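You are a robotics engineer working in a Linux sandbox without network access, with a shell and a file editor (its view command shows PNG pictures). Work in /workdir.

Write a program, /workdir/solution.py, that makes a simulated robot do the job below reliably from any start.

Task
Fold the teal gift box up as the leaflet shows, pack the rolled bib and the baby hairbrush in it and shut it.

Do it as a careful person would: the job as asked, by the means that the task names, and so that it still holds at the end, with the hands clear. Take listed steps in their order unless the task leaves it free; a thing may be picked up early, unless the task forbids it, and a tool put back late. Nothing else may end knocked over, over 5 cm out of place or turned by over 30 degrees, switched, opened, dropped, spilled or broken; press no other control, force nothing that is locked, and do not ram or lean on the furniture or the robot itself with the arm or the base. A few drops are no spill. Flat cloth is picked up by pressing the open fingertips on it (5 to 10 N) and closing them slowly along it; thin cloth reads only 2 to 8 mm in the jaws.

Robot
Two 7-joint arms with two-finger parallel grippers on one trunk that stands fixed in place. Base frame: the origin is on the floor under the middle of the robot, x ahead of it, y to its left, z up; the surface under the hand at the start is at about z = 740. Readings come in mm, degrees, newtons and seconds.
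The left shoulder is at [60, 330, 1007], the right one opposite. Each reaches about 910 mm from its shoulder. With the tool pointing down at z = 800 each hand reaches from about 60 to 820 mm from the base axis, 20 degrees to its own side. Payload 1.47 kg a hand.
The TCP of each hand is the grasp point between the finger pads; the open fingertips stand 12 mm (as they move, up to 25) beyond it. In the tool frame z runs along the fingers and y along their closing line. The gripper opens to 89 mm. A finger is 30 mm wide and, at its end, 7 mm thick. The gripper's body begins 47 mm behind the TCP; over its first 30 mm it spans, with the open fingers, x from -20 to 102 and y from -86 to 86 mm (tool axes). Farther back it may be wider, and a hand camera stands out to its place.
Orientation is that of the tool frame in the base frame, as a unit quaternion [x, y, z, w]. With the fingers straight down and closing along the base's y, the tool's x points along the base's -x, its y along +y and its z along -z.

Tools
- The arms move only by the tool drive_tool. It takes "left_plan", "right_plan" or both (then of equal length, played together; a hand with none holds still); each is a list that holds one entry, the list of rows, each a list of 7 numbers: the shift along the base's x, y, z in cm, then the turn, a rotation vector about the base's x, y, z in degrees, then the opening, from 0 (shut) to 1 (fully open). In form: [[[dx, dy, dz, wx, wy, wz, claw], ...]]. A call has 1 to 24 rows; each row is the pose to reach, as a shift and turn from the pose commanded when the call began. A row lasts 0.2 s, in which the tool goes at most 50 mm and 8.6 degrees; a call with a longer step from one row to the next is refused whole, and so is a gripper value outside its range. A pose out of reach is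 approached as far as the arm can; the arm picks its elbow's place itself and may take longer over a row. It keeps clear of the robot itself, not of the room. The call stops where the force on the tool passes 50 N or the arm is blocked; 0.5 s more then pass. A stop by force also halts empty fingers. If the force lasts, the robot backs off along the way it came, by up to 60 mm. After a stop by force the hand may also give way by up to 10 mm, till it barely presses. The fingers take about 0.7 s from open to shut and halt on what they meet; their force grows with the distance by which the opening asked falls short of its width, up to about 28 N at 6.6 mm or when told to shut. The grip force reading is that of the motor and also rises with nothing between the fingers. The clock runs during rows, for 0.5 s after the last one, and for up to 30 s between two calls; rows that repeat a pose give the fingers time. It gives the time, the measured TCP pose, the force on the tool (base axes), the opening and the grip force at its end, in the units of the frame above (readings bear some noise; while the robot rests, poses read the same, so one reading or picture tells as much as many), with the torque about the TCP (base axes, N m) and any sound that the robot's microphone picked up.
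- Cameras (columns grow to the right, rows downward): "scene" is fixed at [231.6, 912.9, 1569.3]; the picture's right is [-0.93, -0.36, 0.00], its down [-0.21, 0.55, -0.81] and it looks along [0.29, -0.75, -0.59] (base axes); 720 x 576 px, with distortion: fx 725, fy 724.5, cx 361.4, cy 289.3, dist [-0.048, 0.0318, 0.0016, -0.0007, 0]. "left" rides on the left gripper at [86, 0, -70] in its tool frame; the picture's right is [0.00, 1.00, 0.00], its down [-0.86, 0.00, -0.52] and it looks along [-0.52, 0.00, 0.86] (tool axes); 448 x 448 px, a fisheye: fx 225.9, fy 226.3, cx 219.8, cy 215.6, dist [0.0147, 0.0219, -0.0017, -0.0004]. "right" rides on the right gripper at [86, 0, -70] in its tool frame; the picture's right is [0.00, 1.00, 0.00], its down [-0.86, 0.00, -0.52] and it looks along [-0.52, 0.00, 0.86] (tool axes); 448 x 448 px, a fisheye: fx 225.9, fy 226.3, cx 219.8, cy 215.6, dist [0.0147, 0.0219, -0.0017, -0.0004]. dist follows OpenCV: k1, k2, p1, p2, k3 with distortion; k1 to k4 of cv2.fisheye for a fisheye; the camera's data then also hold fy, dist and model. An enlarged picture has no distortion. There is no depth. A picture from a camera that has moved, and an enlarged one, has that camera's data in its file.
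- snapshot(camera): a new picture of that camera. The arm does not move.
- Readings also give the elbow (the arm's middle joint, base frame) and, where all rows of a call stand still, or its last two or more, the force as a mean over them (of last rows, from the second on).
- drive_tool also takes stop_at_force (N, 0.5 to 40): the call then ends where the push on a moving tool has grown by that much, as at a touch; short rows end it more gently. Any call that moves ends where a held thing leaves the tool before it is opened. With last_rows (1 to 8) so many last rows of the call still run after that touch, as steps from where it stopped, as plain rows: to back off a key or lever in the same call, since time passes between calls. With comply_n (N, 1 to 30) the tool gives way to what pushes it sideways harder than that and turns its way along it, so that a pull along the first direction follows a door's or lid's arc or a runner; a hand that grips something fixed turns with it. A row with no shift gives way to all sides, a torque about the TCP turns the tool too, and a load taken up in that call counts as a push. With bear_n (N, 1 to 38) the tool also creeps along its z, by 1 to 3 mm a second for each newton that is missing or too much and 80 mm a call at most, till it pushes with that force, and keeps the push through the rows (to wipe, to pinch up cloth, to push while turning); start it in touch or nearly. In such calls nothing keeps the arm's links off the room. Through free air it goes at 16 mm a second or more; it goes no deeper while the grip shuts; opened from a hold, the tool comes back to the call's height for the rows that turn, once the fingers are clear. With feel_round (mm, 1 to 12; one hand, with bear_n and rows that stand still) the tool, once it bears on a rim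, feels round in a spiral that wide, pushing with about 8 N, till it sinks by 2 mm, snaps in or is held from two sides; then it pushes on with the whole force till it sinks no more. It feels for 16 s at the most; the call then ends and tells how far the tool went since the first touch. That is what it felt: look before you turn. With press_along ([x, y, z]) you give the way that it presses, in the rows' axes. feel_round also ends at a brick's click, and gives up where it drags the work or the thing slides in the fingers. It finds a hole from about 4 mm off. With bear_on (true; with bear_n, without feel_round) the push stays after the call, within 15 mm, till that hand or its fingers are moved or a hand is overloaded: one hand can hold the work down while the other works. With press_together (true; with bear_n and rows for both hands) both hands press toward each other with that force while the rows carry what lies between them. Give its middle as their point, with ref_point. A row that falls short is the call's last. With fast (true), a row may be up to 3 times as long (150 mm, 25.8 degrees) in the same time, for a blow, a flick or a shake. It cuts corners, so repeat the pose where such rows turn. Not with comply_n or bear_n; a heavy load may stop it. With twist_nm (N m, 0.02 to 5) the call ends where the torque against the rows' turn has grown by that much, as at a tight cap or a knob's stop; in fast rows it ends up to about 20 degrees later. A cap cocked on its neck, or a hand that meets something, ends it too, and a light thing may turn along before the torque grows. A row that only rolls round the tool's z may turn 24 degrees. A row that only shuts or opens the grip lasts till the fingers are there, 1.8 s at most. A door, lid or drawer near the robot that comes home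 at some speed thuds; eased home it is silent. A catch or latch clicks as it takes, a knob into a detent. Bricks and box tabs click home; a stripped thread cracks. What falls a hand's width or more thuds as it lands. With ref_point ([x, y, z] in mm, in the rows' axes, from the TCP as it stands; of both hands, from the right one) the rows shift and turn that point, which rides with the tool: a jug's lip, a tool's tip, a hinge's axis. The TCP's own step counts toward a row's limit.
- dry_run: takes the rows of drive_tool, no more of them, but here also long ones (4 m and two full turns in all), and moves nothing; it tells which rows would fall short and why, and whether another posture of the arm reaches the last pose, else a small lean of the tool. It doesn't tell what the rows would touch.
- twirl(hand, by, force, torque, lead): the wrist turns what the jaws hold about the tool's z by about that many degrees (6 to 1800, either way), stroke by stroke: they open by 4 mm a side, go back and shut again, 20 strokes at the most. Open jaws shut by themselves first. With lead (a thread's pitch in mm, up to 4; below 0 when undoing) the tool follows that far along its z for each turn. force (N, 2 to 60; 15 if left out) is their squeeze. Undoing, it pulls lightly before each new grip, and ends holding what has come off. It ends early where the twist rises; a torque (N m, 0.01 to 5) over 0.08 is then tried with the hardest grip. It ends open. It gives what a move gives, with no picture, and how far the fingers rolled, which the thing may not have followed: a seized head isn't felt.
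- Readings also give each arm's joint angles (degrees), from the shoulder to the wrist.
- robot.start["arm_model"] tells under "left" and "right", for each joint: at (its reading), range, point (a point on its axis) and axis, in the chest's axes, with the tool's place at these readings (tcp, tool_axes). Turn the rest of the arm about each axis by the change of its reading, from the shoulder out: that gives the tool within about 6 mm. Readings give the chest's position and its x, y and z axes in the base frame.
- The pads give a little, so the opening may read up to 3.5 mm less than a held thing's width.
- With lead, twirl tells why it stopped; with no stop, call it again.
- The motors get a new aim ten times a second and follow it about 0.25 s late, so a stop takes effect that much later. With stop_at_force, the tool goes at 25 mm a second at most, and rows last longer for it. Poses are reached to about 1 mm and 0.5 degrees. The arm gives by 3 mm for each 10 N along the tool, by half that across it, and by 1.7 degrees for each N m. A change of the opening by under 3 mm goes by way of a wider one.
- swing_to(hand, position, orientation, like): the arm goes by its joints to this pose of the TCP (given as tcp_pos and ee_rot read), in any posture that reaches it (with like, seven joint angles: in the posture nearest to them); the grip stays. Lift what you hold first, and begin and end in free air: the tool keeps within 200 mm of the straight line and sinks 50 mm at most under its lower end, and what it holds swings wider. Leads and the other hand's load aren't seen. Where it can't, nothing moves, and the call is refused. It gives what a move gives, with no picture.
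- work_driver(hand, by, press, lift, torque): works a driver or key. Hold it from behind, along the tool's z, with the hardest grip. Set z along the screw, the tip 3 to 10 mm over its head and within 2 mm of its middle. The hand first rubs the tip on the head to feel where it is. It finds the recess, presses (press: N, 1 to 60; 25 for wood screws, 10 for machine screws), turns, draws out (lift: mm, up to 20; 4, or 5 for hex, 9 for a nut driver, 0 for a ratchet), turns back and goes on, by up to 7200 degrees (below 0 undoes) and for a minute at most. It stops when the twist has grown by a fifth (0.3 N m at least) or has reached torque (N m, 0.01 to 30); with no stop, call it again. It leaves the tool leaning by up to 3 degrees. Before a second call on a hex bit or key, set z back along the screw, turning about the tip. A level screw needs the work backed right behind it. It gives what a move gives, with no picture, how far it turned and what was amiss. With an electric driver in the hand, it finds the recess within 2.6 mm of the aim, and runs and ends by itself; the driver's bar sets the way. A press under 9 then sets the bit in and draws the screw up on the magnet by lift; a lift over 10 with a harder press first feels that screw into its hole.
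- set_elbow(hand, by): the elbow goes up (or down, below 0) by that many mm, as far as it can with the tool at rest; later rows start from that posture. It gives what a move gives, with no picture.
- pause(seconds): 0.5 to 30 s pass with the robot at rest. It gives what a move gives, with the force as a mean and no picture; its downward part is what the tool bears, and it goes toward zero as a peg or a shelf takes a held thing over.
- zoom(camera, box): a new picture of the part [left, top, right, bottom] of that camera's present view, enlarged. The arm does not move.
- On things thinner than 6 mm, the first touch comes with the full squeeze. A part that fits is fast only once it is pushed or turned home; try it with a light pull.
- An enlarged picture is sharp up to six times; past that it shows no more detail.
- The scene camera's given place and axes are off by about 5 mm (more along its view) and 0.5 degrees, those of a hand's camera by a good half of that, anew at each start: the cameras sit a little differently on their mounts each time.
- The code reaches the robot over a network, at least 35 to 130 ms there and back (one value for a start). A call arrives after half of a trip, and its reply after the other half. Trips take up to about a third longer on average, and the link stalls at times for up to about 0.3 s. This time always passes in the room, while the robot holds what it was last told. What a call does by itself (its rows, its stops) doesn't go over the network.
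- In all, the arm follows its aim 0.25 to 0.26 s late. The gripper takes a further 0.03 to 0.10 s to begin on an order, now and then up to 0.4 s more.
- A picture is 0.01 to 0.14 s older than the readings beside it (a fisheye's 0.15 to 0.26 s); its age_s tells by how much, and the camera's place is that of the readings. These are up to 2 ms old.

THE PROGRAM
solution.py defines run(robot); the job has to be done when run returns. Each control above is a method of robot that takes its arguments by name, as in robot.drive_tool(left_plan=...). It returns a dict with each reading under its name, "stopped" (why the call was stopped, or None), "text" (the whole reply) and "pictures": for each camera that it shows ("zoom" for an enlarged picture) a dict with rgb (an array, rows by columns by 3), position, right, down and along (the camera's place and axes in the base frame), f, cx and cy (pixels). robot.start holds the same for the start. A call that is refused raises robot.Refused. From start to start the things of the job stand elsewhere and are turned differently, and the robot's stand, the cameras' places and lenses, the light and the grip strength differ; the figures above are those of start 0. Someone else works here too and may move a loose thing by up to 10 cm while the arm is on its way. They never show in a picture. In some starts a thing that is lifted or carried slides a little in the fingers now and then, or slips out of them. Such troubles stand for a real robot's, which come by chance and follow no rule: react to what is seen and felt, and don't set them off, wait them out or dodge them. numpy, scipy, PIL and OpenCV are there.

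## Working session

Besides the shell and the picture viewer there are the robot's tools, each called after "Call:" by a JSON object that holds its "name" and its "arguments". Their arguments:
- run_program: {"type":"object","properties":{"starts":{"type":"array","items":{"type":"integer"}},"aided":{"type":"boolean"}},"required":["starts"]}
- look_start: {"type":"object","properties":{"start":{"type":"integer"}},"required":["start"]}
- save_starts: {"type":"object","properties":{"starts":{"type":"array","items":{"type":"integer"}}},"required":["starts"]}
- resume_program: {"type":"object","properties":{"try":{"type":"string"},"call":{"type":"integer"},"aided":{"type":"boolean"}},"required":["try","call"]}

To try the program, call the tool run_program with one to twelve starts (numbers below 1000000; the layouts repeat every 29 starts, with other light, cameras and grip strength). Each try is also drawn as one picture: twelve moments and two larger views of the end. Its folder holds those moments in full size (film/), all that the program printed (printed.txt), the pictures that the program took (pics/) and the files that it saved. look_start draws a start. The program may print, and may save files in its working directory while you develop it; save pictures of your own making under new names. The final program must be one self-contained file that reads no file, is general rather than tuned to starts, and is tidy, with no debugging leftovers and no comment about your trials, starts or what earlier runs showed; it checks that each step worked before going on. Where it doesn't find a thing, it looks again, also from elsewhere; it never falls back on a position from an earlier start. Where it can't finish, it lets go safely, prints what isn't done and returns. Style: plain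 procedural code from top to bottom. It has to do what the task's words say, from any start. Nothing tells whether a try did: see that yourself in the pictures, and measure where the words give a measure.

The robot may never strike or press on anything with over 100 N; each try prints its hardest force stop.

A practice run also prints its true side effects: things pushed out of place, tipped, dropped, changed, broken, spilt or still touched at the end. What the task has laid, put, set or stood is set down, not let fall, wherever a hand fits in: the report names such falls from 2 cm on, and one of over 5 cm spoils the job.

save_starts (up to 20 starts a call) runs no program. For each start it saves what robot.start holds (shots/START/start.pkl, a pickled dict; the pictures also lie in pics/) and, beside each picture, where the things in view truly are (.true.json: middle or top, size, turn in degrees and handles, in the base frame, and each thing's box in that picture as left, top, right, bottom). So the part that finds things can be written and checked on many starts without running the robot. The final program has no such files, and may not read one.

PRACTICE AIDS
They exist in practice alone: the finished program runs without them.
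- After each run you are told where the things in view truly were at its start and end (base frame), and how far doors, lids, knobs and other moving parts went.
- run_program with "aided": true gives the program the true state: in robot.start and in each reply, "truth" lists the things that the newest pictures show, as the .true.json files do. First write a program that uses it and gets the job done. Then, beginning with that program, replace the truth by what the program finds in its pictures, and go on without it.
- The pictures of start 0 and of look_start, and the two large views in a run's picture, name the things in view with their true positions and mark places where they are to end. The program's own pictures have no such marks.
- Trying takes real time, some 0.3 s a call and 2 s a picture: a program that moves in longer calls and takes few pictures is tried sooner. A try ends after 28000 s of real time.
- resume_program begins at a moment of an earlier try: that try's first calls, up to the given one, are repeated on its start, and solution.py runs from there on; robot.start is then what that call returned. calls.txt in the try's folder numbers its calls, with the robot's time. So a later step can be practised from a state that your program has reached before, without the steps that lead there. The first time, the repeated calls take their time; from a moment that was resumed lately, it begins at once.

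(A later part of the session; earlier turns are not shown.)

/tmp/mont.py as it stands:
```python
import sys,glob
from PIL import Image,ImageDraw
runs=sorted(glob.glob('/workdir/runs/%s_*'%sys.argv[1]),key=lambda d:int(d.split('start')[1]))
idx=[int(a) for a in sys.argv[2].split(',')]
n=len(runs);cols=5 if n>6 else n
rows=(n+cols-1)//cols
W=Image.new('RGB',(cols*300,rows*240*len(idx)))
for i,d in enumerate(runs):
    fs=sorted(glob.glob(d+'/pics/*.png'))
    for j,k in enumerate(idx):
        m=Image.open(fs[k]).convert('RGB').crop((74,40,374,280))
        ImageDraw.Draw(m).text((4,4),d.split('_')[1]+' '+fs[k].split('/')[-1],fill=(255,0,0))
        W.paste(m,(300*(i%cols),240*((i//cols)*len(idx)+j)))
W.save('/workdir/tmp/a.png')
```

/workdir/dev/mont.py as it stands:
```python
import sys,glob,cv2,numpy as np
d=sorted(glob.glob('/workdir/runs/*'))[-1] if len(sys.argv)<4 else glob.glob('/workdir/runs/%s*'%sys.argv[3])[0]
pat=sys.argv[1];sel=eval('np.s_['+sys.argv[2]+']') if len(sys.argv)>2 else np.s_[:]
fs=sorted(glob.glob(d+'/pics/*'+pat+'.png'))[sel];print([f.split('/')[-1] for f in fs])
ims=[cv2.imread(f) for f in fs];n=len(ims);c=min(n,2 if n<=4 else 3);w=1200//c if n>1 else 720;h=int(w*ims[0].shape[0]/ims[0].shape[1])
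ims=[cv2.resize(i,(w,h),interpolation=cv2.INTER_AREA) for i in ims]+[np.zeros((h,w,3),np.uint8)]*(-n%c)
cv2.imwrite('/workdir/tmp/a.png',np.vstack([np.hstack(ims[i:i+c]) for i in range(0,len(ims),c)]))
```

View /workdir/tmp/a.png

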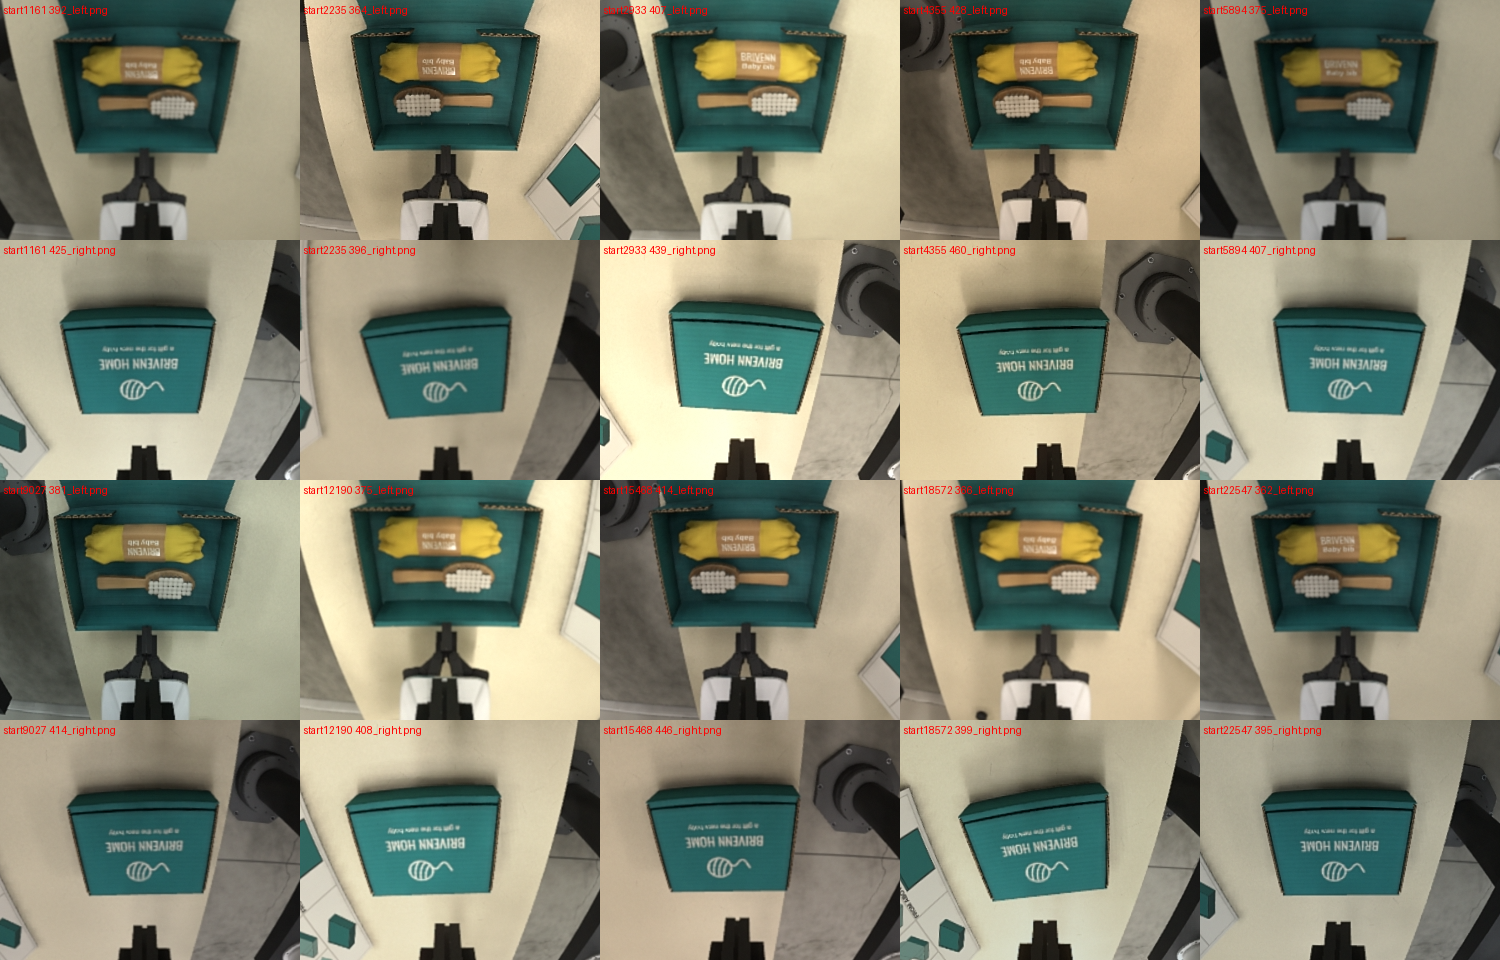

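View /workdir/tmp/b.png

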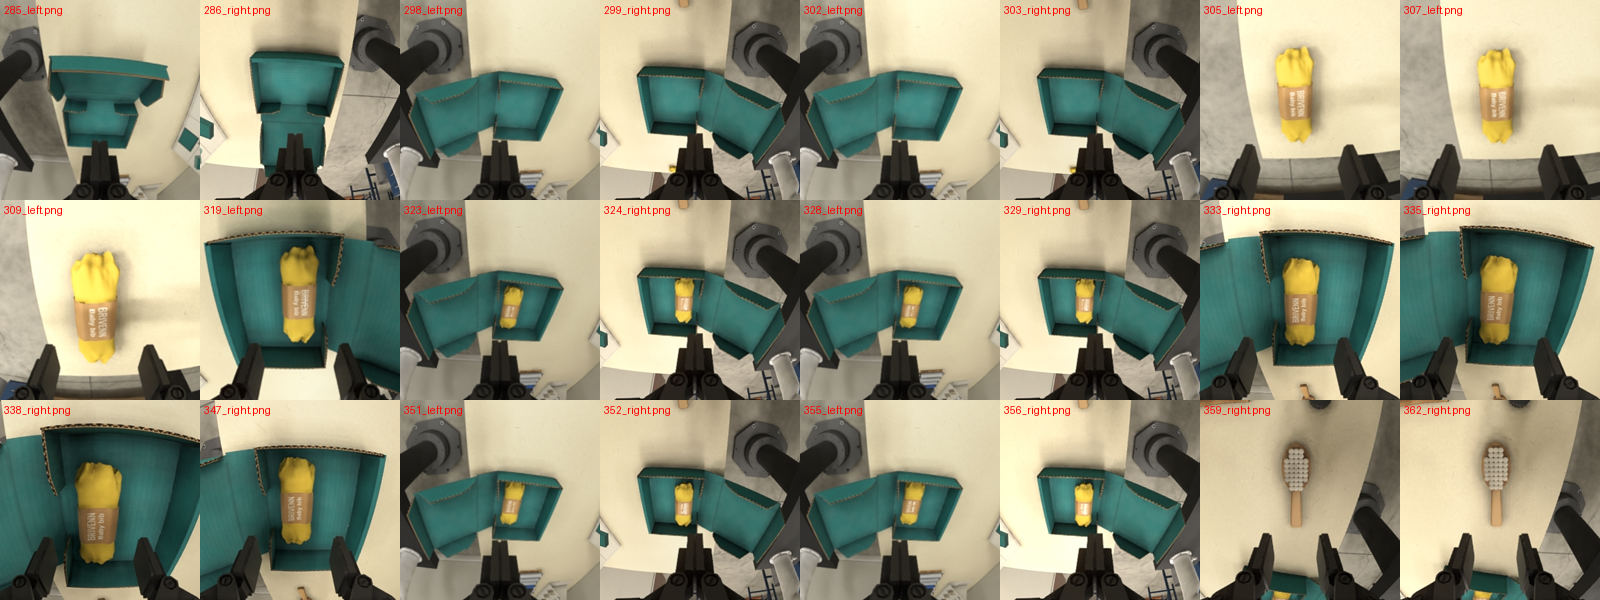

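Call:
{"name": "run_program", "arguments": {"starts": [26115,35803,58047,87107,130522,196904,289996,435026,644466,870035]}}

```text
start 26115: the program ran to its end; ended at 690 s after 365 calls; force stops 0; side effects: none; picture: runs/088_start26115/film.png
truly, at the start (base frame, mm): teal gift box middle [554.0, -5.0, 741.0], turned 172.0 degrees; rolled bib middle [500.0, 287.0, 753.0], turned 72.0 degrees; teal gift box inside top [554.0, -6.0, 743.0], turned 172.0 degrees; baby hairbrush middle [588.0, -407.0, 752.0], turned 108.0 degrees; teal gift box inner wall middle [577.0, 156.0, 741.0], turned to -0.0 degrees (shut 90.0, open 0.0); teal gift box right front ear middle [447.0, 114.0, 741.0], turned to -0.0 degrees (shut 90.0, open 0.0); teal gift box wall top middle [573.0, 127.0, 741.0], turned to -0.0 degrees (shut 90.0, open 0.0); teal gift box front wall middle [569.0, 98.0, 741.0], turned to -0.0 degrees (shut 90.0, open 0.0); teal gift box right lid wing middle [415.0, -192.0, 741.0], turned to 0.0 degrees (shut 90.0, open 0.0); teal gift box right back ear middle [419.0, -89.0, 741.0], turned to 0.0 degrees (shut 90.0, open 0.0); teal gift box lid middle [527.0, -204.0, 741.0], turned to 0.0 degrees (shut 90.0, open 0.0); teal gift box back wall middle [540.0, -107.0, 741.0], turned to -0.0 degrees (shut 90.0, open 0.0); teal gift box right side middle [432.0, 12.0, 741.0], turned to 0.0 degrees (shut 90.0, open 0.0); teal gift box lid flap middle [514.0, -297.0, 741.0], turned to 0.0 degrees (shut 90.0, open 0.0); teal gift box left front ear middle [690.0, 80.0, 741.0], turned to -0.0 degrees (shut 90.0, open 0.0); teal gift box left lid wing middle [638.0, -223.0, 741.0], turned to 0.0 degrees (shut 90.0, open 0.0)
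truly, at the end (base frame, mm): teal gift box wall top middle [558.0, 99.0, 795.0], turned to 89.1 degrees (shut 90.0, open 0.0); teal gift box lid middle [556.0, 18.0, 794.0], turned to 92.1 degrees (shut 90.0, open 0.0); teal gift box lid flap middle [557.0, 91.0, 772.0], turned to 87.2 degrees (shut 90.0, open 0.0); teal gift box inner wall middle [558.0, 95.0, 769.0], turned to 90.5 degrees (shut 90.0, open 0.0); teal gift box front wall middle [558.0, 102.0, 768.0], turned to 89.5 degrees (shut 90.0, open 0.0); teal gift box right lid wing middle [464.0, 23.0, 774.0], turned to 90.1 degrees (shut 90.0, open 0.0); teal gift box right side middle [459.0, 27.0, 768.0], turned to 89.3 degrees (shut 90.0, open 0.0); teal gift box back wall middle [554.0, -53.0, 768.0], turned to 88.0 degrees (shut 90.0, open 0.0); teal gift box left side middle [653.0, 23.0, 768.0], turned to 89.3 degrees (shut 90.0, open 0.0); leaflet middle [903.0, -29.0, 873.0], turned -94.0 degrees; thumb nut middle [475.0, -510.0, 748.0], turned 90.0 degrees; plain roller middle [630.0, -518.0, 760.0], turned -90.0 degrees
truly, parts that move: teal gift box inner wall turns from 90 (shut) to 0 (open) degrees: -0 at the start, -0 to 109.1 on the way, 90.5 at the end; teal gift box right front ear turns from 90 (shut) to 0 (open) degrees: -0 at the start, -14.2 to 143.1 on the way, 89.6 at the end; teal gift box wall top turns from 90 (shut) to 0 (open) degrees: -0 at the start, -0.1 to 154.6 on the way, 89.1 at the end; teal gift box front wall turns from 90 (shut) to 0 (open) degrees: -0 at the start, -0 to 90.5 on the way, 89.5 at the end; teal gift box right lid wing turns from 90 (shut) to 0 (open) degrees: 0 at the start, 0 to 160.6 on the way, 90.1 at the end; teal gift box right back ear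 turns from 90 (shut) to 0 (open) degrees: 0 at the start, -14.2 to 162.9 on the way, 92.7 at the end; teal gift box lid turns from 90 (shut) to 0 (open) degrees: 0 at the start, -5.8 to 92.1 on the way, 92.1 at the end; teal gift box back wall turns from 90 (shut) to 0 (open) degrees: -0 at the start, -0.1 to 90.6 on the way, 88 at the end
The box is folded, packed and shut.

start 35803: the program ran to its end; ended at 648 s after 350 calls; force stops 0; side effects: none; picture: runs/088_start35803/film.png
truly, at the start (base frame, mm): teal gift box middle [610.0, -130.0, 741.0], turned 7.0 degrees; rolled bib middle [550.0, 252.0, 753.0], turned 127.0 degrees; teal gift box inside top [610.0, -128.0, 743.0], turned 7.0 degrees; baby hairbrush middle [623.0, -511.0, 752.0], turned 94.0 degrees; teal gift box left front ear middle [499.0, -246.0, 741.0], turned to -0.0 degrees (shut 90.0, open 0.0); teal gift box inner wall middle [629.0, -292.0, 741.0], turned to -0.0 degrees (shut 90.0, open 0.0); teal gift box left side middle [487.0, -144.0, 741.0], turned to 0.0 degrees (shut 90.0, open 0.0); teal gift box wall top middle [625.0, -262.0, 741.0], turned to -0.0 degrees (shut 90.0, open 0.0); teal gift box front wall middle [622.0, -233.0, 741.0], turned to -0.0 degrees (shut 90.0, open 0.0); teal gift box left lid wing middle [475.0, 60.0, 741.0], turned to 0.0 degrees (shut 90.0, open 0.0); teal gift box left back ear middle [476.0, -42.0, 741.0], turned to 0.0 degrees (shut 90.0, open 0.0); thumb nut middle [475.0, -610.0, 748.0], turned 90.0 degrees; teal gift box lid middle [587.0, 70.0, 741.0], turned to 0.0 degrees (shut 90.0, open 0.0); teal gift box back wall middle [598.0, -28.0, 741.0], turned to -0.0 degrees (shut 90.0, open 0.0); teal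 gift box lid flap middle [576.0, 163.0, 741.0], turned to 0.0 degrees (shut 90.0, open 0.0); teal gift box right front ear middle [744.0, -218.0, 741.0], turned to -0.0 degrees (shut 90.0, open 0.0)
truly, at the end (base frame, mm): teal gift box wall top middle [582.0, -250.0, 795.0], turned to 88.9 degrees (shut 90.0, open 0.0); teal gift box lid middle [579.0, -170.0, 795.0], turned to 91.6 degrees (shut 90.0, open 0.0); teal gift box lid flap middle [582.0, -242.0, 774.0], turned to 87.5 degrees (shut 90.0, open 0.0); teal gift box inner wall middle [582.0, -246.0, 769.0], turned to 90.9 degrees (shut 90.0, open 0.0); teal gift box front wall middle [582.0, -253.0, 768.0], turned to 89.5 degrees (shut 90.0, open 0.0); teal gift box left lid wing middle [488.0, -176.0, 775.0], turned to 90.7 degrees (shut 90.0, open 0.0); teal gift box left side middle [483.0, -180.0, 768.0], turned to 89.2 degrees (shut 90.0, open 0.0); teal gift box back wall middle [577.0, -99.0, 768.0], turned to 87.8 degrees (shut 90.0, open 0.0); teal gift box right side middle [676.0, -173.0, 768.0], turned to 89.2 degrees (shut 90.0, open 0.0); leaflet middle [900.0, -227.0, 873.0], turned -109.0 degrees
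truly, parts that move: teal gift box left front ear turns from 90 (shut) to 0 (open) degrees: -0 at the start, -18.8 to 142.1 on the way, 89.6 at the end; teal gift box inner wall turns from 90 (shut) to 0 (open) degrees: -0 at the start, -0 to 108 on the way, 90.9 at the end; teal gift box left side turns from 90 (shut) to 0 (open) degrees: 0 at the start, 0 to 143 on the way, 89.2 at the end; teal gift box wall top turns from 90 (shut) to 0 (open) degrees: -0 at the start, -0.1 to 151.2 on the way, 88.9 at the end; teal gift box front wall turns from 90 (shut) to 0 (open) degrees: -0 at the start, -0 to 90.5 on the way, 89.5 at the end; teal gift box left lid wing turns from 90 (shut) to 0 (open) degrees: 0 at the start, 0 to 160.5 on the way, 90.7 at the end; teal gift box left back ear turns from 90 (shut) to 0 (open) degrees: 0 at the start, -18.7 to 167.2 on the way, 91.4 at the end; teal gift box lid turns from 90 (shut) to 0 (open) degrees: 0 at the start, -7.1 to 91.6 on the way, 91.6 at the end
The box is folded, packed and shut.

start 58047: the program ran to its end; ended at 664 s after 368 calls; force stops 0; side effects: none; picture: runs/088_start58047/film.png
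truly, at the start (base frame, mm): teal gift box middle [621.0, -75.0, 741.0], turned 5.0 degrees; rolled bib middle [475.0, 382.0, 753.0], turned -32.0 degrees; teal gift box inside top [621.0, -73.0, 743.0], turned 5.0 degrees; baby hairbrush middle [640.0, -387.0, 752.0], turned 22.0 degrees; teal gift box left lid wing middle [492.0, 120.0, 741.0], turned to 0.0 degrees (shut 90.0, open 0.0); teal gift box left back ear middle [490.0, 17.0, 741.0], turned to 0.0 degrees (shut 90.0, open 0.0); teal gift box lid middle [604.0, 126.0, 741.0], turned to 0.0 degrees (shut 90.0, open 0.0); teal gift box lid flap middle [596.0, 219.0, 741.0], turned to 0.0 degrees (shut 90.0, open 0.0); teal gift box back wall middle [612.0, 28.0, 741.0], turned to -0.0 degrees (shut 90.0, open 0.0); teal gift box left front ear middle [507.0, -187.0, 741.0], turned to -0.0 degrees (shut 90.0, open 0.0); teal gift box left side middle [498.0, -85.0, 741.0], turned to 0.0 degrees (shut 90.0, open 0.0); teal gift box right lid wing middle [716.0, 138.0, 741.0], turned to 0.0 degrees (shut 90.0, open 0.0); teal gift box front wall middle [629.0, -178.0, 741.0], turned to -0.0 degrees (shut 90.0, open 0.0); teal gift box wall top middle [632.0, -207.0, 741.0], turned to -0.0 degrees (shut 90.0, open 0.0); teal gift box inner wall middle [634.0, -237.0, 741.0], turned to -0.0 degrees (shut 90.0, open 0.0); teal gift box right back ear middle [735.0, 38.0, 741.0], turned to 0.0 degrees (shut 90.0, open 0.0)
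truly, at the end (base frame, mm): teal gift box middle [581.0, -79.0, 741.0], turned 1.0 degrees; teal gift box wall top middle [582.0, -153.0, 795.0], turned to 89.8 degrees (shut 90.0, open 0.0); teal gift box lid middle [581.0, -72.0, 794.0], turned to 92.3 degrees (shut 90.0, open 0.0); teal gift box lid flap middle [582.0, -145.0, 772.0], turned to 86.9 degrees (shut 90.0, open 0.0); teal gift box inner wall middle [582.0, -149.0, 768.0], turned to 90.0 degrees (shut 90.0, open 0.0); teal gift box front wall middle [582.0, -156.0, 768.0], turned to 89.5 degrees (shut 90.0, open 0.0); teal gift box left lid wing middle [489.0, -77.0, 774.0], turned to 90.4 degrees (shut 90.0, open 0.0); teal gift box left side middle [484.0, -81.0, 768.0], turned to 89.3 degrees (shut 90.0, open 0.0); teal gift box back wall middle [579.0, -2.0, 768.0], turned to 87.8 degrees (shut 90.0, open 0.0); teal gift box right side middle [678.0, -77.0, 768.0], turned to 89.3 degrees (shut 90.0, open 0.0); leaflet middle [885.0, 22.0, 873.0], turned -86.0 degrees; plain roller middle [630.0, -468.0, 760.0], turned -90.0 degrees; thumb nut middle [475.0, -460.0, 748.0], turned 90.0 degrees
truly, parts that move: teal gift box left lid wing turns from 90 (shut) to 0 (open) degrees: 0 at the start, 0 to 160.3 on the way, 90.4 at the end; teal gift box left back ear turns from 90 (shut) to 0 (open) degrees: 0 at the start, -16.6 to 161.9 on the way, 91.1 at the end; teal gift box lid turns from 90 (shut) to 0 (open) degrees: 0 at the start, -2.2 to 92.3 on the way, 92.3 at the end; teal gift box lid flap turns from 90 (shut) to 0 (open) degrees: 0 at the start, 0 to 109.5 on the way, 86.9 at the end; teal gift box back wall turns from 90 (shut) to 0 (open) degrees: -0 at the start, -0.1 to 90.6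 on the way, 87.8 at the end; teal gift box left front ear turns from 90 (shut) to 0 (open) degrees: -0 at the start, -16.6 to 142.5 on the way, 89.6 at the end; teal gift box left side turns from 90 (shut) to 0 (open) degrees: 0 at the start, 0 to 142.2 on the way, 89.3 at the end; teal gift box right lid wing turns from 90 (shut) to 0 (open) degrees: 0 at the start, 0 to 168.4 on the way, 95.8 at the end
The box is folded, packed and shut.

start 87107: the program ran to its end; ended at 736 s after 382 calls; force stops 0; side effects: none; picture: runs/088_start87107/film.png
truly, at the start (base frame, mm): teal gift box middle [616.0, 114.0, 741.0], turned 166.0 degrees; rolled bib middle [632.0, 422.0, 753.0], turned 106.0 degrees; teal gift box inside top [616.0, 113.0, 743.0], turned 166.0 degrees; baby hairbrush middle [633.0, -307.0, 752.0], turned -141.0 degrees; teal gift box right lid wing middle [459.0, -58.0, 741.0], turned to 0.0 degrees (shut 90.0, open 0.0); teal gift box lid flap middle [547.0, -172.0, 741.0], turned to 0.0 degrees (shut 90.0, open 0.0); teal gift box lid middle [569.0, -81.0, 741.0], turned to 0.0 degrees (shut 90.0, open 0.0); teal gift box right front ear middle [521.0, 243.0, 741.0], turned to -0.0 degrees (shut 90.0, open 0.0); teal gift box right side middle [497.0, 143.0, 741.0], turned to 0.0 degrees (shut 90.0, open 0.0); teal gift box right back ear middle [473.0, 44.0, 741.0], turned to 0.0 degrees (shut 90.0, open 0.0); teal gift box back wall middle [592.0, 14.0, 741.0], turned to -0.0 degrees (shut 90.0, open 0.0); teal gift box left lid wing middle [677.0, -111.0, 741.0], turned to 0.0 degrees (shut 90.0, open 0.0); teal gift box front wall middle [641.0, 215.0, 741.0], turned to -0.0 degrees (shut 90.0, open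 0.0); teal gift box wall top middle [648.0, 244.0, 741.0], turned to -0.0 degrees (shut 90.0, open 0.0); thumb nut middle [525.0, -410.0, 748.0], turned 90.0 degrees; teal gift box inner wall middle [655.0, 272.0, 741.0], turned to -0.0 degrees (shut 90.0, open 0.0)
truly, at the end (base frame, mm): teal gift box middle [569.0, 112.0, 741.0], turned 177.0 degrees; teal gift box wall top middle [572.0, 185.0, 795.0], turned to 87.5 degrees (shut 90.0, open 0.0); teal gift box lid middle [568.0, 105.0, 794.0], turned to 92.2 degrees (shut 90.0, open 0.0); teal gift box lid flap middle [572.0, 177.0, 772.0], turned to 87.3 degrees (shut 90.0, open 0.0); teal gift box inner wall middle [572.0, 181.0, 769.0], turned to 91.9 degrees (shut 90.0, open 0.0); teal gift box front wall middle [573.0, 188.0, 768.0], turned to 89.5 degrees (shut 90.0, open 0.0); teal gift box right side middle [472.0, 117.0, 768.0], turned to 89.3 degrees (shut 90.0, open 0.0); teal gift box back wall middle [564.0, 34.0, 768.0], turned to 87.9 degrees (shut 90.0, open 0.0); teal gift box left side middle [665.0, 106.0, 768.0], turned to 89.3 degrees (shut 90.0, open 0.0); teal gift box right back ear middle [497.0, 43.0, 768.0], turned to 91.7 degrees (shut 90.0, open 0.0); plain roller middle [680.0, -418.0, 760.0], turned -90.0 degrees
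truly, parts that move: teal gift box right lid wing turns from 90 (shut) to 0 (open) degrees: 0 at the start, 0 to 157.8 on the way, 90.3 at the end; teal gift box lid flap turns from 90 (shut) to 0 (open) degrees: 0 at the start, -0.1 to 114 on the way, 87.3 at the end; teal gift box lid turns from 90 (shut) to 0 (open) degrees: 0 at the start, -3.9 to 92.2 on the way, 92.2 at the end; teal gift box right front ear turns from 90 (shut) to 0 (open) degrees: -0 at the start, -14.8 to 142.4 on the way, 89.6 at the end; teal gift box right side turns from 90 (shut) to 0 (open) degrees: 0 at the start, 0 to 141.8 on the way, 89.3 at the end; teal gift box right back ear turns from 90 (shut) to 0 (open) degrees: 0 at the start, -14.8 to 166.7 on the way, 91.7 at the end; teal gift box back wall turns from 90 (shut) to 0 (open) degrees: -0 at the start, -0.1 to 90.6 on the way, 87.9 at the end; teal gift box left lid wing turns from 90 (shut) to 0 (open) degrees: 0 at the start, 0 to 162.5 on the way, 93.5 at the end
Could not fold the lid's flap: the flap stays at only 35 degrees
Could not fold the lid's flap: the flap stays at only 40 degrees
The box is folded, packed and shut.

start 130522: the program ran to its end; ended at 770 s after 413 calls; force stops 0; side effects: none; picture: runs/088_start130522/film.png
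truly, at the start (base frame, mm): teal gift box middle [546.0, -85.0, 741.0], turned -9.0 degrees; rolled bib middle [408.0, 313.0, 753.0], turned 126.0 degrees; teal gift box inside top [546.0, -83.0, 743.0], turned -9.0 degrees; baby hairbrush middle [675.0, -408.0, 752.0], turned -1.0 degrees; teal gift box left lid wing middle [465.0, 134.0, 741.0], turned to 0.0 degrees (shut 90.0, open 0.0); teal gift box left back ear middle [440.0, 34.0, 741.0], turned to 0.0 degrees (shut 90.0, open 0.0); teal gift box lid middle [576.0, 114.0, 741.0], turned to 0.0 degrees (shut 90.0, open 0.0); teal gift box lid flap middle [590.0, 206.0, 741.0], turned to 0.0 degrees (shut 90.0, open 0.0); teal gift box left front ear middle [409.0, -168.0, 741.0], turned to -0.0 degrees (shut 90.0, open 0.0); teal gift box back wall middle [561.0, 17.0, 741.0], turned to -0.0 degrees (shut 90.0, open 0.0); teal gift box inner wall middle [522.0, -246.0, 741.0], turned to -0.0 degrees (shut 90.0, open 0.0); teal gift box wall top middle [526.0, -217.0, 741.0], turned to -0.0 degrees (shut 90.0, open 0.0); teal gift box front wall middle [531.0, -187.0, 741.0], turned to -0.0 degrees (shut 90.0, open 0.0); teal gift box left side middle [424.0, -67.0, 741.0], turned to 0.0 degrees (shut 90.0, open 0.0); teal gift box right lid wing middle [687.0, 100.0, 741.0], turned to 0.0 degrees (shut 90.0, open 0.0); thumb nut middle [425.0, -510.0, 748.0], turned 90.0 degrees
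truly, at the end (base frame, mm): teal gift box middle [548.0, -83.0, 741.0], turned -9.0 degrees; teal gift box wall top middle [536.0, -156.0, 795.0], turned to 89.6 degrees (shut 90.0, open 0.0); teal gift box lid middle [549.0, -76.0, 794.0], turned to 92.6 degrees (shut 90.0, open 0.0); teal gift box lid flap middle [538.0, -148.0, 772.0], turned to 86.5 degrees (shut 90.0, open 0.0); teal gift box inner wall middle [537.0, -152.0, 768.0], turned to 90.3 degrees (shut 90.0, open 0.0); teal gift box front wall middle [536.0, -159.0, 768.0], turned to 89.5 degrees (shut 90.0, open 0.0); teal gift box right side middle [644.0, -98.0, 768.0], turned to 89.3 degrees (shut 90.0, open 0.0); teal gift box back wall middle [560.0, -7.0, 768.0], turned to 87.7 degrees (shut 90.0, open 0.0); teal gift box left lid wing middle [458.0, -65.0, 774.0], turned to 90.3 degrees (shut 90.0, open 0.0); teal gift box left side middle [452.0, -68.0, 768.0], turned to 89.3 degrees (shut 90.0, open 0.0); leaflet middle [882.0, 9.0, 873.0], turned -96.0 degrees; plain roller middle [580.0, -518.0, 760.0], turned -90.0 degrees
truly, parts that move: teal gift box left lid wing turns from 90 (shut) to 0 (open) degrees: 0 at the start, 0 to 159.5 on the way, 90.3 at the end; teal gift box left back ear turns from 90 (shut) to 0 (open) degrees: 0 at the start, -15.8 to 161 on the way, 90.2 at the end; teal gift box lid turns from 90 (shut) to 0 (open) degrees: 0 at the start, -4.7 to 92.6 on the way, 92.6 at the end; teal gift box lid flap turns from 90 (shut) to 0 (open) degrees: 0 at the start, 0 to 108.7 on the way, 86.5 at the end; teal gift box left front ear turns from 90 (shut) to 0 (open) degrees: -0 at the start, -15.9 to 144.3 on the way, 89.6 at the end; teal gift box back wall turns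 from 90 (shut) to 0 (open) degrees: -0 at the start, -0.1 to 90.6 on the way, 87.7 at the end; teal gift box inner wall turns from 90 (shut) to 0 (open) degrees: -0 at the start, -0.1 to 107.4 on the way, 90.3 at the end; teal gift box wall top turns from 90 (shut) to 0 (open) degrees: -0 at the start, -0 to 156.2 on the way, 89.6 at the end
Could not pack the bib: a hand was stopped in row 12 (left hand): the held thing left the tool; the commanded pose is now the measured one
Could not pack the bib: a hand was stopped in row 11 (left hand): the held thing left the tool; the commanded pose is now the measured one
Could not pack the bib: the bib does not lie well in the box
The box is folded, packed and shut.

start 196904: the program ran to its end; ended at 661 s after 349 calls; force stops 0; side effects: none; picture: runs/088_start196904/film.png
truly, at the start (base frame, mm): teal gift box middle [489.0, -84.0, 741.0], turned 35.0 degrees; rolled bib middle [538.0, 310.0, 753.0], turned -129.0 degrees; teal gift box inside top [488.0, -83.0, 743.0], turned 35.0 degrees; baby hairbrush middle [694.0, -291.0, 752.0], turned 69.0 degrees; thumb nut middle [425.0, -634.0, 748.0], turned 90.0 degrees; thumb nut middle [425.0, -572.0, 748.0], turned 90.0 degrees; thumb nut middle [425.0, -696.0, 748.0], turned 90.0 degrees; thumb nut middle [425.0, -510.0, 748.0], turned 90.0 degrees; teal gift box lid middle [373.0, 80.0, 741.0], turned to -0.0 degrees (shut 90.0, open 0.0); teal gift box lid flap middle [319.0, 157.0, 741.0], turned to 0.0 degrees (shut 90.0, open 0.0); teal gift box right lid wing middle [462.0, 148.0, 741.0], turned to 0.0 degrees (shut 90.0, open 0.0); teal gift box back wall middle [429.0, 0.0, 741.0], turned to -0.0 degrees (shut 90.0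, open 0.0); teal gift box left lid wing middle [279.0, 18.0, 741.0], turned to 0.0 degrees (shut 90.0, open 0.0); teal gift box right back ear middle [530.0, 71.0, 741.0], turned to 0.0 degrees (shut 90.0, open 0.0); plain roller middle [580.0, -638.0, 760.0], turned -90.0 degrees; plain roller middle [580.0, -578.0, 760.0], turned -90.0 degrees
truly, at the end (base frame, mm): teal gift box wall top middle [531.0, -189.0, 795.0], turned to 89.2 degrees (shut 90.0, open 0.0); teal gift box lid middle [519.0, -110.0, 794.0], turned to 92.3 degrees (shut 90.0, open 0.0); teal gift box lid flap middle [529.0, -182.0, 772.0], turned to 86.7 degrees (shut 90.0, open 0.0); teal gift box inner wall middle [530.0, -186.0, 769.0], turned to 90.8 degrees (shut 90.0, open 0.0); teal gift box front wall middle [531.0, -193.0, 768.0], turned to 89.5 degrees (shut 90.0, open 0.0); teal gift box left lid wing middle [429.0, -126.0, 774.0], turned to 90.3 degrees (shut 90.0, open 0.0); teal gift box left side middle [424.0, -130.0, 768.0], turned to 89.3 degrees (shut 90.0, open 0.0); teal gift box back wall middle [509.0, -40.0, 768.0], turned to 87.8 degrees (shut 90.0, open 0.0); teal gift box right side middle [616.0, -103.0, 768.0], turned to 89.3 degrees (shut 90.0, open 0.0); leaflet middle [866.0, 49.0, 873.0], turned -80.0 degrees; plain roller middle [580.0, -518.0, 760.0], turned -90.0 degrees; thumb nut middle [425.0, -510.0, 748.0], turned 90.0 degrees
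truly, parts that move: teal gift box lid turns from 90 (shut) to 0 (open) degrees: -0 at the start, -6.2 to 92.3 on the way, 92.3 at the end; teal gift box lid flap turns from 90 (shut) to 0 (open) degrees: 0 at the start, 0 to 111.6 on the way, 86.7 at the end; teal gift box right lid wing turns from 90 (shut) to 0 (open) degrees: 0 at the start, 0 to 163.8 on the way, 93.9 at the end; teal gift box back wall turns from 90 (shut) to 0 (open) degrees: -0 at the start, -0.3 to 90.6 on the way, 87.8 at the end; teal gift box left lid wing turns from 90 (shut) to 0 (open) degrees: 0 at the start, 0 to 159.6 on the way, 90.3 at the end; teal gift box right back ear turns from 90 (shut) to 0 (open) degrees: 0 at the start, -12.1 to 163.2 on the way, 91.1 at the end; teal gift box left front ear turns from 90 (shut) to 0 (open) degrees: -0 at the start, -12.3 to 143.2 on the way, 89.6 at the end; teal gift box wall top turns from 90 (shut) to 0 (open) degrees: -0 at the start, -0.1 to 155.6 on the way, 89.2 at the end
The box is folded, packed and shut.

start 289996: the program ran to its end; ended at 629 s after 337 calls; force stops 0; side effects: none; picture: runs/088_start289996/film.png
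truly, at the start (base frame, mm): teal gift box middle [514.0, 16.0, 741.0], turned -12.0 degrees; rolled bib middle [665.0, 386.0, 753.0], turned -18.0 degrees; teal gift box inside top [514.0, 17.0, 743.0], turned -12.0 degrees; baby hairbrush middle [700.0, -317.0, 752.0], turned 134.0 degrees; teal gift box right front ear middle [612.0, -111.0, 741.0], turned to -0.0 degrees (shut 90.0, open 0.0); teal gift box left back ear middle [416.0, 142.0, 741.0], turned to 0.0 degrees (shut 90.0, open 0.0); teal gift box inner wall middle [479.0, -143.0, 741.0], turned to -0.0 degrees (shut 90.0, open 0.0); teal gift box wall top middle [485.0, -115.0, 741.0], turned to -0.0 degrees (shut 90.0, open 0.0); teal gift box front wall middle [492.0, -85.0, 741.0], turned to -0.0 degrees (shut 90.0, open 0.0); teal gift box left lid wing middle [448.0, 239.0, 741.0], turned to 0.0 degrees (shut 90.0, open 0.0); teal gift box back wall middle [536.0, 116.0, 741.0], turned to -0.0 degrees (shut 90.0, open 0.0); teal gift box left side middle [393.0, 42.0, 741.0], turned to -0.0 degrees (shut 90.0, open 0.0); teal gift box right side middle [634.0, -11.0, 741.0], turned to 0.0 degrees (shut 90.0, open 0.0); teal gift box lid middle [557.0, 212.0, 741.0], turned to 0.0 degrees (shut 90.0, open 0.0); plain roller middle [630.0, -418.0, 760.0], turned -90.0 degrees; teal gift box lid flap middle [577.0, 303.0, 741.0], turned to 0.0 degrees (shut 90.0, open 0.0)
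truly, at the end (base frame, mm): teal gift box wall top middle [499.0, -59.0, 795.0], turned to 89.5 degrees (shut 90.0, open 0.0); teal gift box lid middle [516.0, 20.0, 794.0], turned to 92.6 degrees (shut 90.0, open 0.0); teal gift box lid flap middle [501.0, -51.0, 772.0], turned to 86.8 degrees (shut 90.0, open 0.0); teal gift box inner wall middle [500.0, -55.0, 768.0], turned to 90.1 degrees (shut 90.0, open 0.0); teal gift box front wall middle [499.0, -62.0, 768.0], turned to 89.5 degrees (shut 90.0, open 0.0); teal gift box right side middle [609.0, -7.0, 768.0], turned to 89.3 degrees (shut 90.0, open 0.0); teal gift box back wall middle [530.0, 89.0, 768.0], turned to 87.7 degrees (shut 90.0, open 0.0); teal gift box left lid wing middle [426.0, 36.0, 774.0], turned to 91.0 degrees (shut 90.0, open 0.0); teal gift box left side middle [420.0, 33.0, 768.0], turned to 89.3 degrees (shut 90.0, open 0.0)
truly, parts that move: teal gift box right front ear turns from 90 (shut) to 0 (open) degrees: -0 at the start, -11.5 to 142.9 on the way, 89.6 at the end; teal gift box left back ear turns from 90 (shut) to 0 (open) degrees: 0 at the start, -18.2 to 164.2 on the way, 90.4 at the end; teal gift box inner wall turns from 90 (shut) to 0 (open) degrees: -0 at the start, -0 to 107.2 on the way, 90.1 at the end; teal gift box wall top turns from 90 (shut) to 0 (open) degrees: -0 at the start, -0 to 152.4 on the way, 89.5 at the end; teal gift box front wall turns from 90 (shut) to 0 (open) degrees: -0 at the start, -0 to 90.5 on the way, 89.5 at the end; teal gift box left lid wing turns from 90 (shut) to 0 (open) degrees: 0 at the start, 0 to 159.3 on the way, 91 at the end; teal gift box back wall turns from 90 (shut) to 0 (open) degrees: -0 at the start, -0.1 to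 90.6 on the way, 87.7 at the end; teal gift box left side turns from 90 (shut) to 0 (open) degrees: -0 at the start, -0 to 142.8 on the way, 89.3 at the end
The box is folded, packed and shut.

start 435026: the program ran to its end; ended at 666 s after 351 calls; force stops 0; side effects: none; picture: runs/088_start435026/film.png
truly, at the start (base frame, mm): teal gift box middle [546.0, -109.0, 741.0], turned 2.0 degrees; rolled bib middle [676.0, 259.0, 753.0], turned 44.0 degrees; teal gift box inside top [546.0, -107.0, 743.0], turned 2.0 degrees; baby hairbrush middle [655.0, -346.0, 752.0], turned -165.0 degrees; teal gift box lid flap middle [535.0, 185.0, 741.0], turned to 0.0 degrees (shut 90.0, open 0.0); teal gift box lid middle [538.0, 92.0, 741.0], turned to 0.0 degrees (shut 90.0, open 0.0); teal gift box right lid wing middle [650.0, 100.0, 741.0], turned to 0.0 degrees (shut 90.0, open 0.0); teal gift box left lid wing middle [426.0, 91.0, 741.0], turned to 0.0 degrees (shut 90.0, open 0.0); teal gift box inner wall middle [552.0, -272.0, 741.0], turned to -0.0 degrees (shut 90.0, open 0.0); teal gift box wall top middle [551.0, -242.0, 741.0], turned to -0.0 degrees (shut 90.0, open 0.0); teal gift box left front ear middle [427.0, -216.0, 741.0], turned to -0.0 degrees (shut 90.0, open 0.0); teal gift box front wall middle [550.0, -212.0, 741.0], turned to -0.0 degrees (shut 90.0, open 0.0); teal gift box back wall middle [542.0, -6.0, 741.0], turned to -0.0 degrees (shut 90.0, open 0.0); thumb nut middle [475.0, -510.0, 748.0], turned 90.0 degrees; teal gift box right back ear middle [665.0, -2.0, 741.0], turned to 0.0 degrees (shut 90.0, open 0.0); teal gift box left back ear middle [419.0, -11.0, 741.0], turned to 0.0 degrees (shut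 90.0, open 0.0)
truly, at the end (base frame, mm): teal gift box wall top middle [518.0, -183.0, 795.0], turned to 89.8 degrees (shut 90.0, open 0.0); teal gift box lid middle [515.0, -103.0, 794.0], turned to 91.9 degrees (shut 90.0, open 0.0); teal gift box lid flap middle [517.0, -176.0, 772.0], turned to 87.1 degrees (shut 90.0, open 0.0); teal gift box inner wall middle [518.0, -180.0, 768.0], turned to 90.2 degrees (shut 90.0, open 0.0); teal gift box front wall middle [518.0, -187.0, 768.0], turned to 89.5 degrees (shut 90.0, open 0.0); teal gift box left lid wing middle [423.0, -110.0, 774.0], turned to 90.7 degrees (shut 90.0, open 0.0); teal gift box left side middle [418.0, -113.0, 768.0], turned to 89.3 degrees (shut 90.0, open 0.0); teal gift box right side middle [612.0, -106.0, 768.0], turned to 89.3 degrees (shut 90.0, open 0.0); teal gift box back wall middle [512.0, -32.0, 768.0], turned to 88.2 degrees (shut 90.0, open 0.0); teal gift box left back ear middle [445.0, -41.0, 768.0], turned to 94.4 degrees (shut 90.0, open 0.0); leaflet middle [877.0, -146.0, 873.0], turned -80.0 degrees; thumb nut middle [475.0, -510.0, 748.0], turned 90.0 degrees; plain roller middle [630.0, -518.0, 760.0], turned -90.0 degrees
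truly, parts that move: teal gift box lid flap turns from 90 (shut) to 0 (open) degrees: 0 at the start, 0 to 109.1 on the way, 87.1 at the end; teal gift box lid turns from 90 (shut) to 0 (open) degrees: 0 at the start, -7.6 to 91.9 on the way, 91.9 at the end; teal gift box right lid wing turns from 90 (shut) to 0 (open) degrees: 0 at the start, 0 to 164 on the way, 94.2 at the end; teal gift box left lid wing turns from 90 (shut) to 0 (open) degrees: 0 at the start, 0 to 159.7 on the way, 90.7 at the end; teal gift box inner wall turns from 90 (shut) to 0 (open) degrees: -0 at the start, -0 to 108 on the way, 90.2 at the end; teal gift box wall top turns from 90 (shut) to 0 (open) degrees: -0 at the start, -0.1 to 152.4 on the way, 89.8 at the end; teal gift box left front ear turns from 90 (shut) to 0 (open) degrees: -0 at the start, -17.9 to 142.4 on the way, 89.6 at the end; teal gift box front wall turns from 90 (shut) to 0 (open) degrees: -0 at the start, -0 to 90.5 on the way, 89.5 at the end
The box is folded, packed and shut.

start 644466: the program ran to its end; ended at 637 s after 337 calls; force stops 0; side effects: none; picture: runs/088_start644466/film.png
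truly, at the start (base frame, mm): teal gift box middle [534.0, -51.0, 741.0], turned 2.0 degrees; rolled bib middle [462.0, 383.0, 753.0], turned 95.0 degrees; teal gift box inside top [534.0, -49.0, 743.0], turned 2.0 degrees; baby hairbrush middle [686.0, -357.0, 752.0], turned -22.0 degrees; teal gift box left lid wing middle [415.0, 150.0, 741.0], turned to 0.0 degrees (shut 90.0, open 0.0); teal gift box lid flap middle [523.0, 244.0, 741.0], turned to 0.0 degrees (shut 90.0, open 0.0); teal gift box lid middle [527.0, 150.0, 741.0], turned to 0.0 degrees (shut 90.0, open 0.0); thumb nut middle [425.0, -646.0, 748.0], turned 90.0 degrees; thumb nut middle [425.0, -584.0, 748.0], turned 90.0 degrees; thumb nut middle [425.0, -522.0, 748.0], turned 90.0 degrees; teal gift box left back ear middle [408.0, 47.0, 741.0], turned to 0.0 degrees (shut 90.0, open 0.0); teal gift box back wall middle [530.0, 53.0, 741.0], turned to -0.0 degrees (shut 90.0, open 0.0); teal gift box right lid wing middle [639.0, 158.0, 741.0], turned to 0.0 degrees (shut 90.0, open 0.0); thumb nut middle [425.0, -460.0, 748.0], turned 90.0 degrees; plain roller middle [580.0, -588.0, 760.0], turned -90.0 degrees; brake roller middle [580.0, -648.0, 760.0], turned -90.0 degrees
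truly, at the end (base frame, mm): teal gift box wall top middle [543.0, -124.0, 795.0], turned to 88.2 degrees (shut 90.0, open 0.0); teal gift box lid middle [540.0, -44.0, 794.0], turned to 92.4 degrees (shut 90.0, open 0.0); teal gift box lid flap middle [543.0, -116.0, 772.0], turned to 87.0 degrees (shut 90.0, open 0.0); teal gift box inner wall middle [543.0, -121.0, 769.0], turned to 91.4 degrees (shut 90.0, open 0.0); teal gift box front wall middle [543.0, -128.0, 768.0], turned to 89.5 degrees (shut 90.0, open 0.0); teal gift box left side middle [443.0, -55.0, 768.0], turned to 89.3 degrees (shut 90.0, open 0.0); teal gift box back wall middle [536.0, 27.0, 768.0], turned to 87.9 degrees (shut 90.0, open 0.0); teal gift box right side middle [637.0, -46.0, 768.0], turned to 89.3 degrees (shut 90.0, open 0.0); leaflet middle [854.0, -59.0, 873.0], turned -91.0 degrees; plain roller middle [580.0, -468.0, 760.0], turned -90.0 degrees
truly, parts that move: teal gift box left lid wing turns from 90 (shut) to 0 (open) degrees: 0 at the start, 0 to 159.6 on the way, 90.1 at the end; teal gift box lid flap turns from 90 (shut) to 0 (open) degrees: 0 at the start, 0 to 112.7 on the way, 87 at the end; teal gift box lid turns from 90 (shut) to 0 (open) degrees: 0 at the start, -4.9 to 92.4 on the way, 92.4 at the end; teal gift box left back ear turns from 90 (shut) to 0 (open) degrees: 0 at the start, -14.7 to 164.3 on the way, 91.8 at the end; teal gift box back wall turns from 90 (shut) to 0 (open) degrees: -0 at the start, -0.1 to 90.6 on the way, 87.9 at the end; teal gift box right lid wing turns from 90 (shut) to 0 (open) degrees: 0 at the start, 0 to 166.5 on the way, 94.5 at the end; teal gift box inner wall turns from 90 (shut) to 0 (open) degrees: -0 at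 the start, -0 to 109.4 on the way, 91.4 at the end; teal gift box left front ear turns from 90 (shut) to 0 (open) degrees: -0 at the start, -14.8 to 140.9 on the way, 89.6 at the end
The box is folded, packed and shut.

start 870035: the program ran to its end; ended at 724 s after 397 calls; force stops 0; side effects: none; picture: runs/088_start870035/film.png
truly, at the start (base frame, mm): teal gift box middle [615.0, -50.0, 741.0], turned 25.0 degrees; rolled bib middle [620.0, 327.0, 753.0], turned -6.0 degrees; teal gift box inside top [614.0, -49.0, 743.0], turned 25.0 degrees; baby hairbrush middle [542.0, -436.0, 752.0], turned 175.0 degrees; teal gift box left side middle [503.0, -103.0, 741.0], turned to 0.0 degrees (shut 90.0, open 0.0); teal gift box left front ear middle [548.0, -195.0, 741.0], turned to -0.0 degrees (shut 90.0, open 0.0); teal gift box left back ear middle [460.0, -10.0, 741.0], turned to 0.0 degrees (shut 90.0, open 0.0); teal gift box front wall middle [659.0, -143.0, 741.0], turned to -0.0 degrees (shut 90.0, open 0.0); teal gift box wall top middle [672.0, -170.0, 741.0], turned to -0.0 degrees (shut 90.0, open 0.0); teal gift box inner wall middle [684.0, -197.0, 741.0], turned to -0.0 degrees (shut 90.0, open 0.0); teal gift box left lid wing middle [426.0, 87.0, 741.0], turned to 0.0 degrees (shut 90.0, open 0.0); teal gift box back wall middle [570.0, 43.0, 741.0], turned to -0.0 degrees (shut 90.0, open 0.0); teal gift box lid middle [528.0, 132.0, 741.0], turned to 0.0 degrees (shut 90.0, open 0.0)
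truly, at the end (base frame, mm): teal gift box wall top middle [575.0, -133.0, 795.0], turned to 89.7 degrees (shut 90.0, open 0.0); teal gift box lid middle [574.0, -53.0, 794.0], turned to 92.4 degrees (shut 90.0, open 0.0); teal gift box lid flap middle [575.0, -125.0, 772.0], turned to 86.5 degrees (shut 90.0, open 0.0); teal gift box inner wall middle [575.0, -129.0, 768.0], turned to 90.4 degrees (shut 90.0, open 0.0); teal gift box front wall middle [575.0, -136.0, 768.0], turned to 89.5 degrees (shut 90.0, open 0.0); teal gift box left lid wing middle [482.0, -57.0, 774.0], turned to 90.3 degrees (shut 90.0, open 0.0); teal gift box left side middle [477.0, -60.0, 768.0], turned to 89.3 degrees (shut 90.0, open 0.0); teal gift box back wall middle [573.0, 18.0, 768.0], turned to 87.9 degrees (shut 90.0, open 0.0); teal gift box right side middle [671.0, -58.0, 768.0], turned to 89.3 degrees (shut 90.0, open 0.0); leaflet middle [909.0, 41.0, 873.0], turned -92.0 degrees
truly, parts that move: teal gift box left side turns from 90 (shut) to 0 (open) degrees: 0 at the start, 0 to 143.3 on the way, 89.3 at the end; teal gift box left front ear turns from 90 (shut) to 0 (open) degrees: -0 at the start, -19.6 to 141.7 on the way, 89.6 at the end; teal gift box left back ear turns from 90 (shut) to 0 (open) degrees: 0 at the start, -19.6 to 164.1 on the way, 91.6 at the end; teal gift box front wall turns from 90 (shut) to 0 (open) degrees: -0 at the start, -0.1 to 90.5 on the way, 89.5 at the end; teal gift box wall top turns from 90 (shut) to 0 (open) degrees: -0 at the start, -0.1 to 152 on the way, 89.7 at the end; teal gift box inner wall turns from 90 (shut) to 0 (open) degrees: -0 at the start, -0 to 108.3 on the way, 90.4 at the end; teal gift box left lid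 wing turns from 90 (shut) to 0 (open) degrees: 0 at the start, 0 to 159.3 on the way, 90.3 at the end; teal gift box back wall turns from 90 (shut) to 0 (open) degrees: -0 at the start, -0.2 to 90.6 on the way, 87.9 at the end
Could not pack the hairbrush: a hand was stopped in row 8 (right hand): the held thing left the tool; the commanded pose is now the measured one
The box is folded, packed and shut.
```

```bash
cd /workdir; python3 /tmp/mont.py 088 -3,-1; python3 - <<'E'
from PIL import Image,ImageDraw
import glob
W=Image.new('RGB',(10*160,5*160))
def put(run,sel,row):
    for i,f in enumerate(sel):
        m=Image.open(f).convert('RGB').crop((60,20,388,348)).resize((160,160));ImageDraw.Draw(m).text((4,4),run+' '+f.split('/')[-1][:-4],fill=(255,0,0));W.paste(m,(160*(i%10),160*(row+i//10)))
fs=sorted(glob.glob('/workdir/runs/088_start130522/pics/*.png'))
put('130522',fs[-47:-17],0)
fs=sorted(glob.glob('/workdir/runs/088_start870035/pics/*.png'))
put('870035',fs[-28:-8],3)
W.save('/workdir/tmp/b.png')
E
```

```text
(no output)
```

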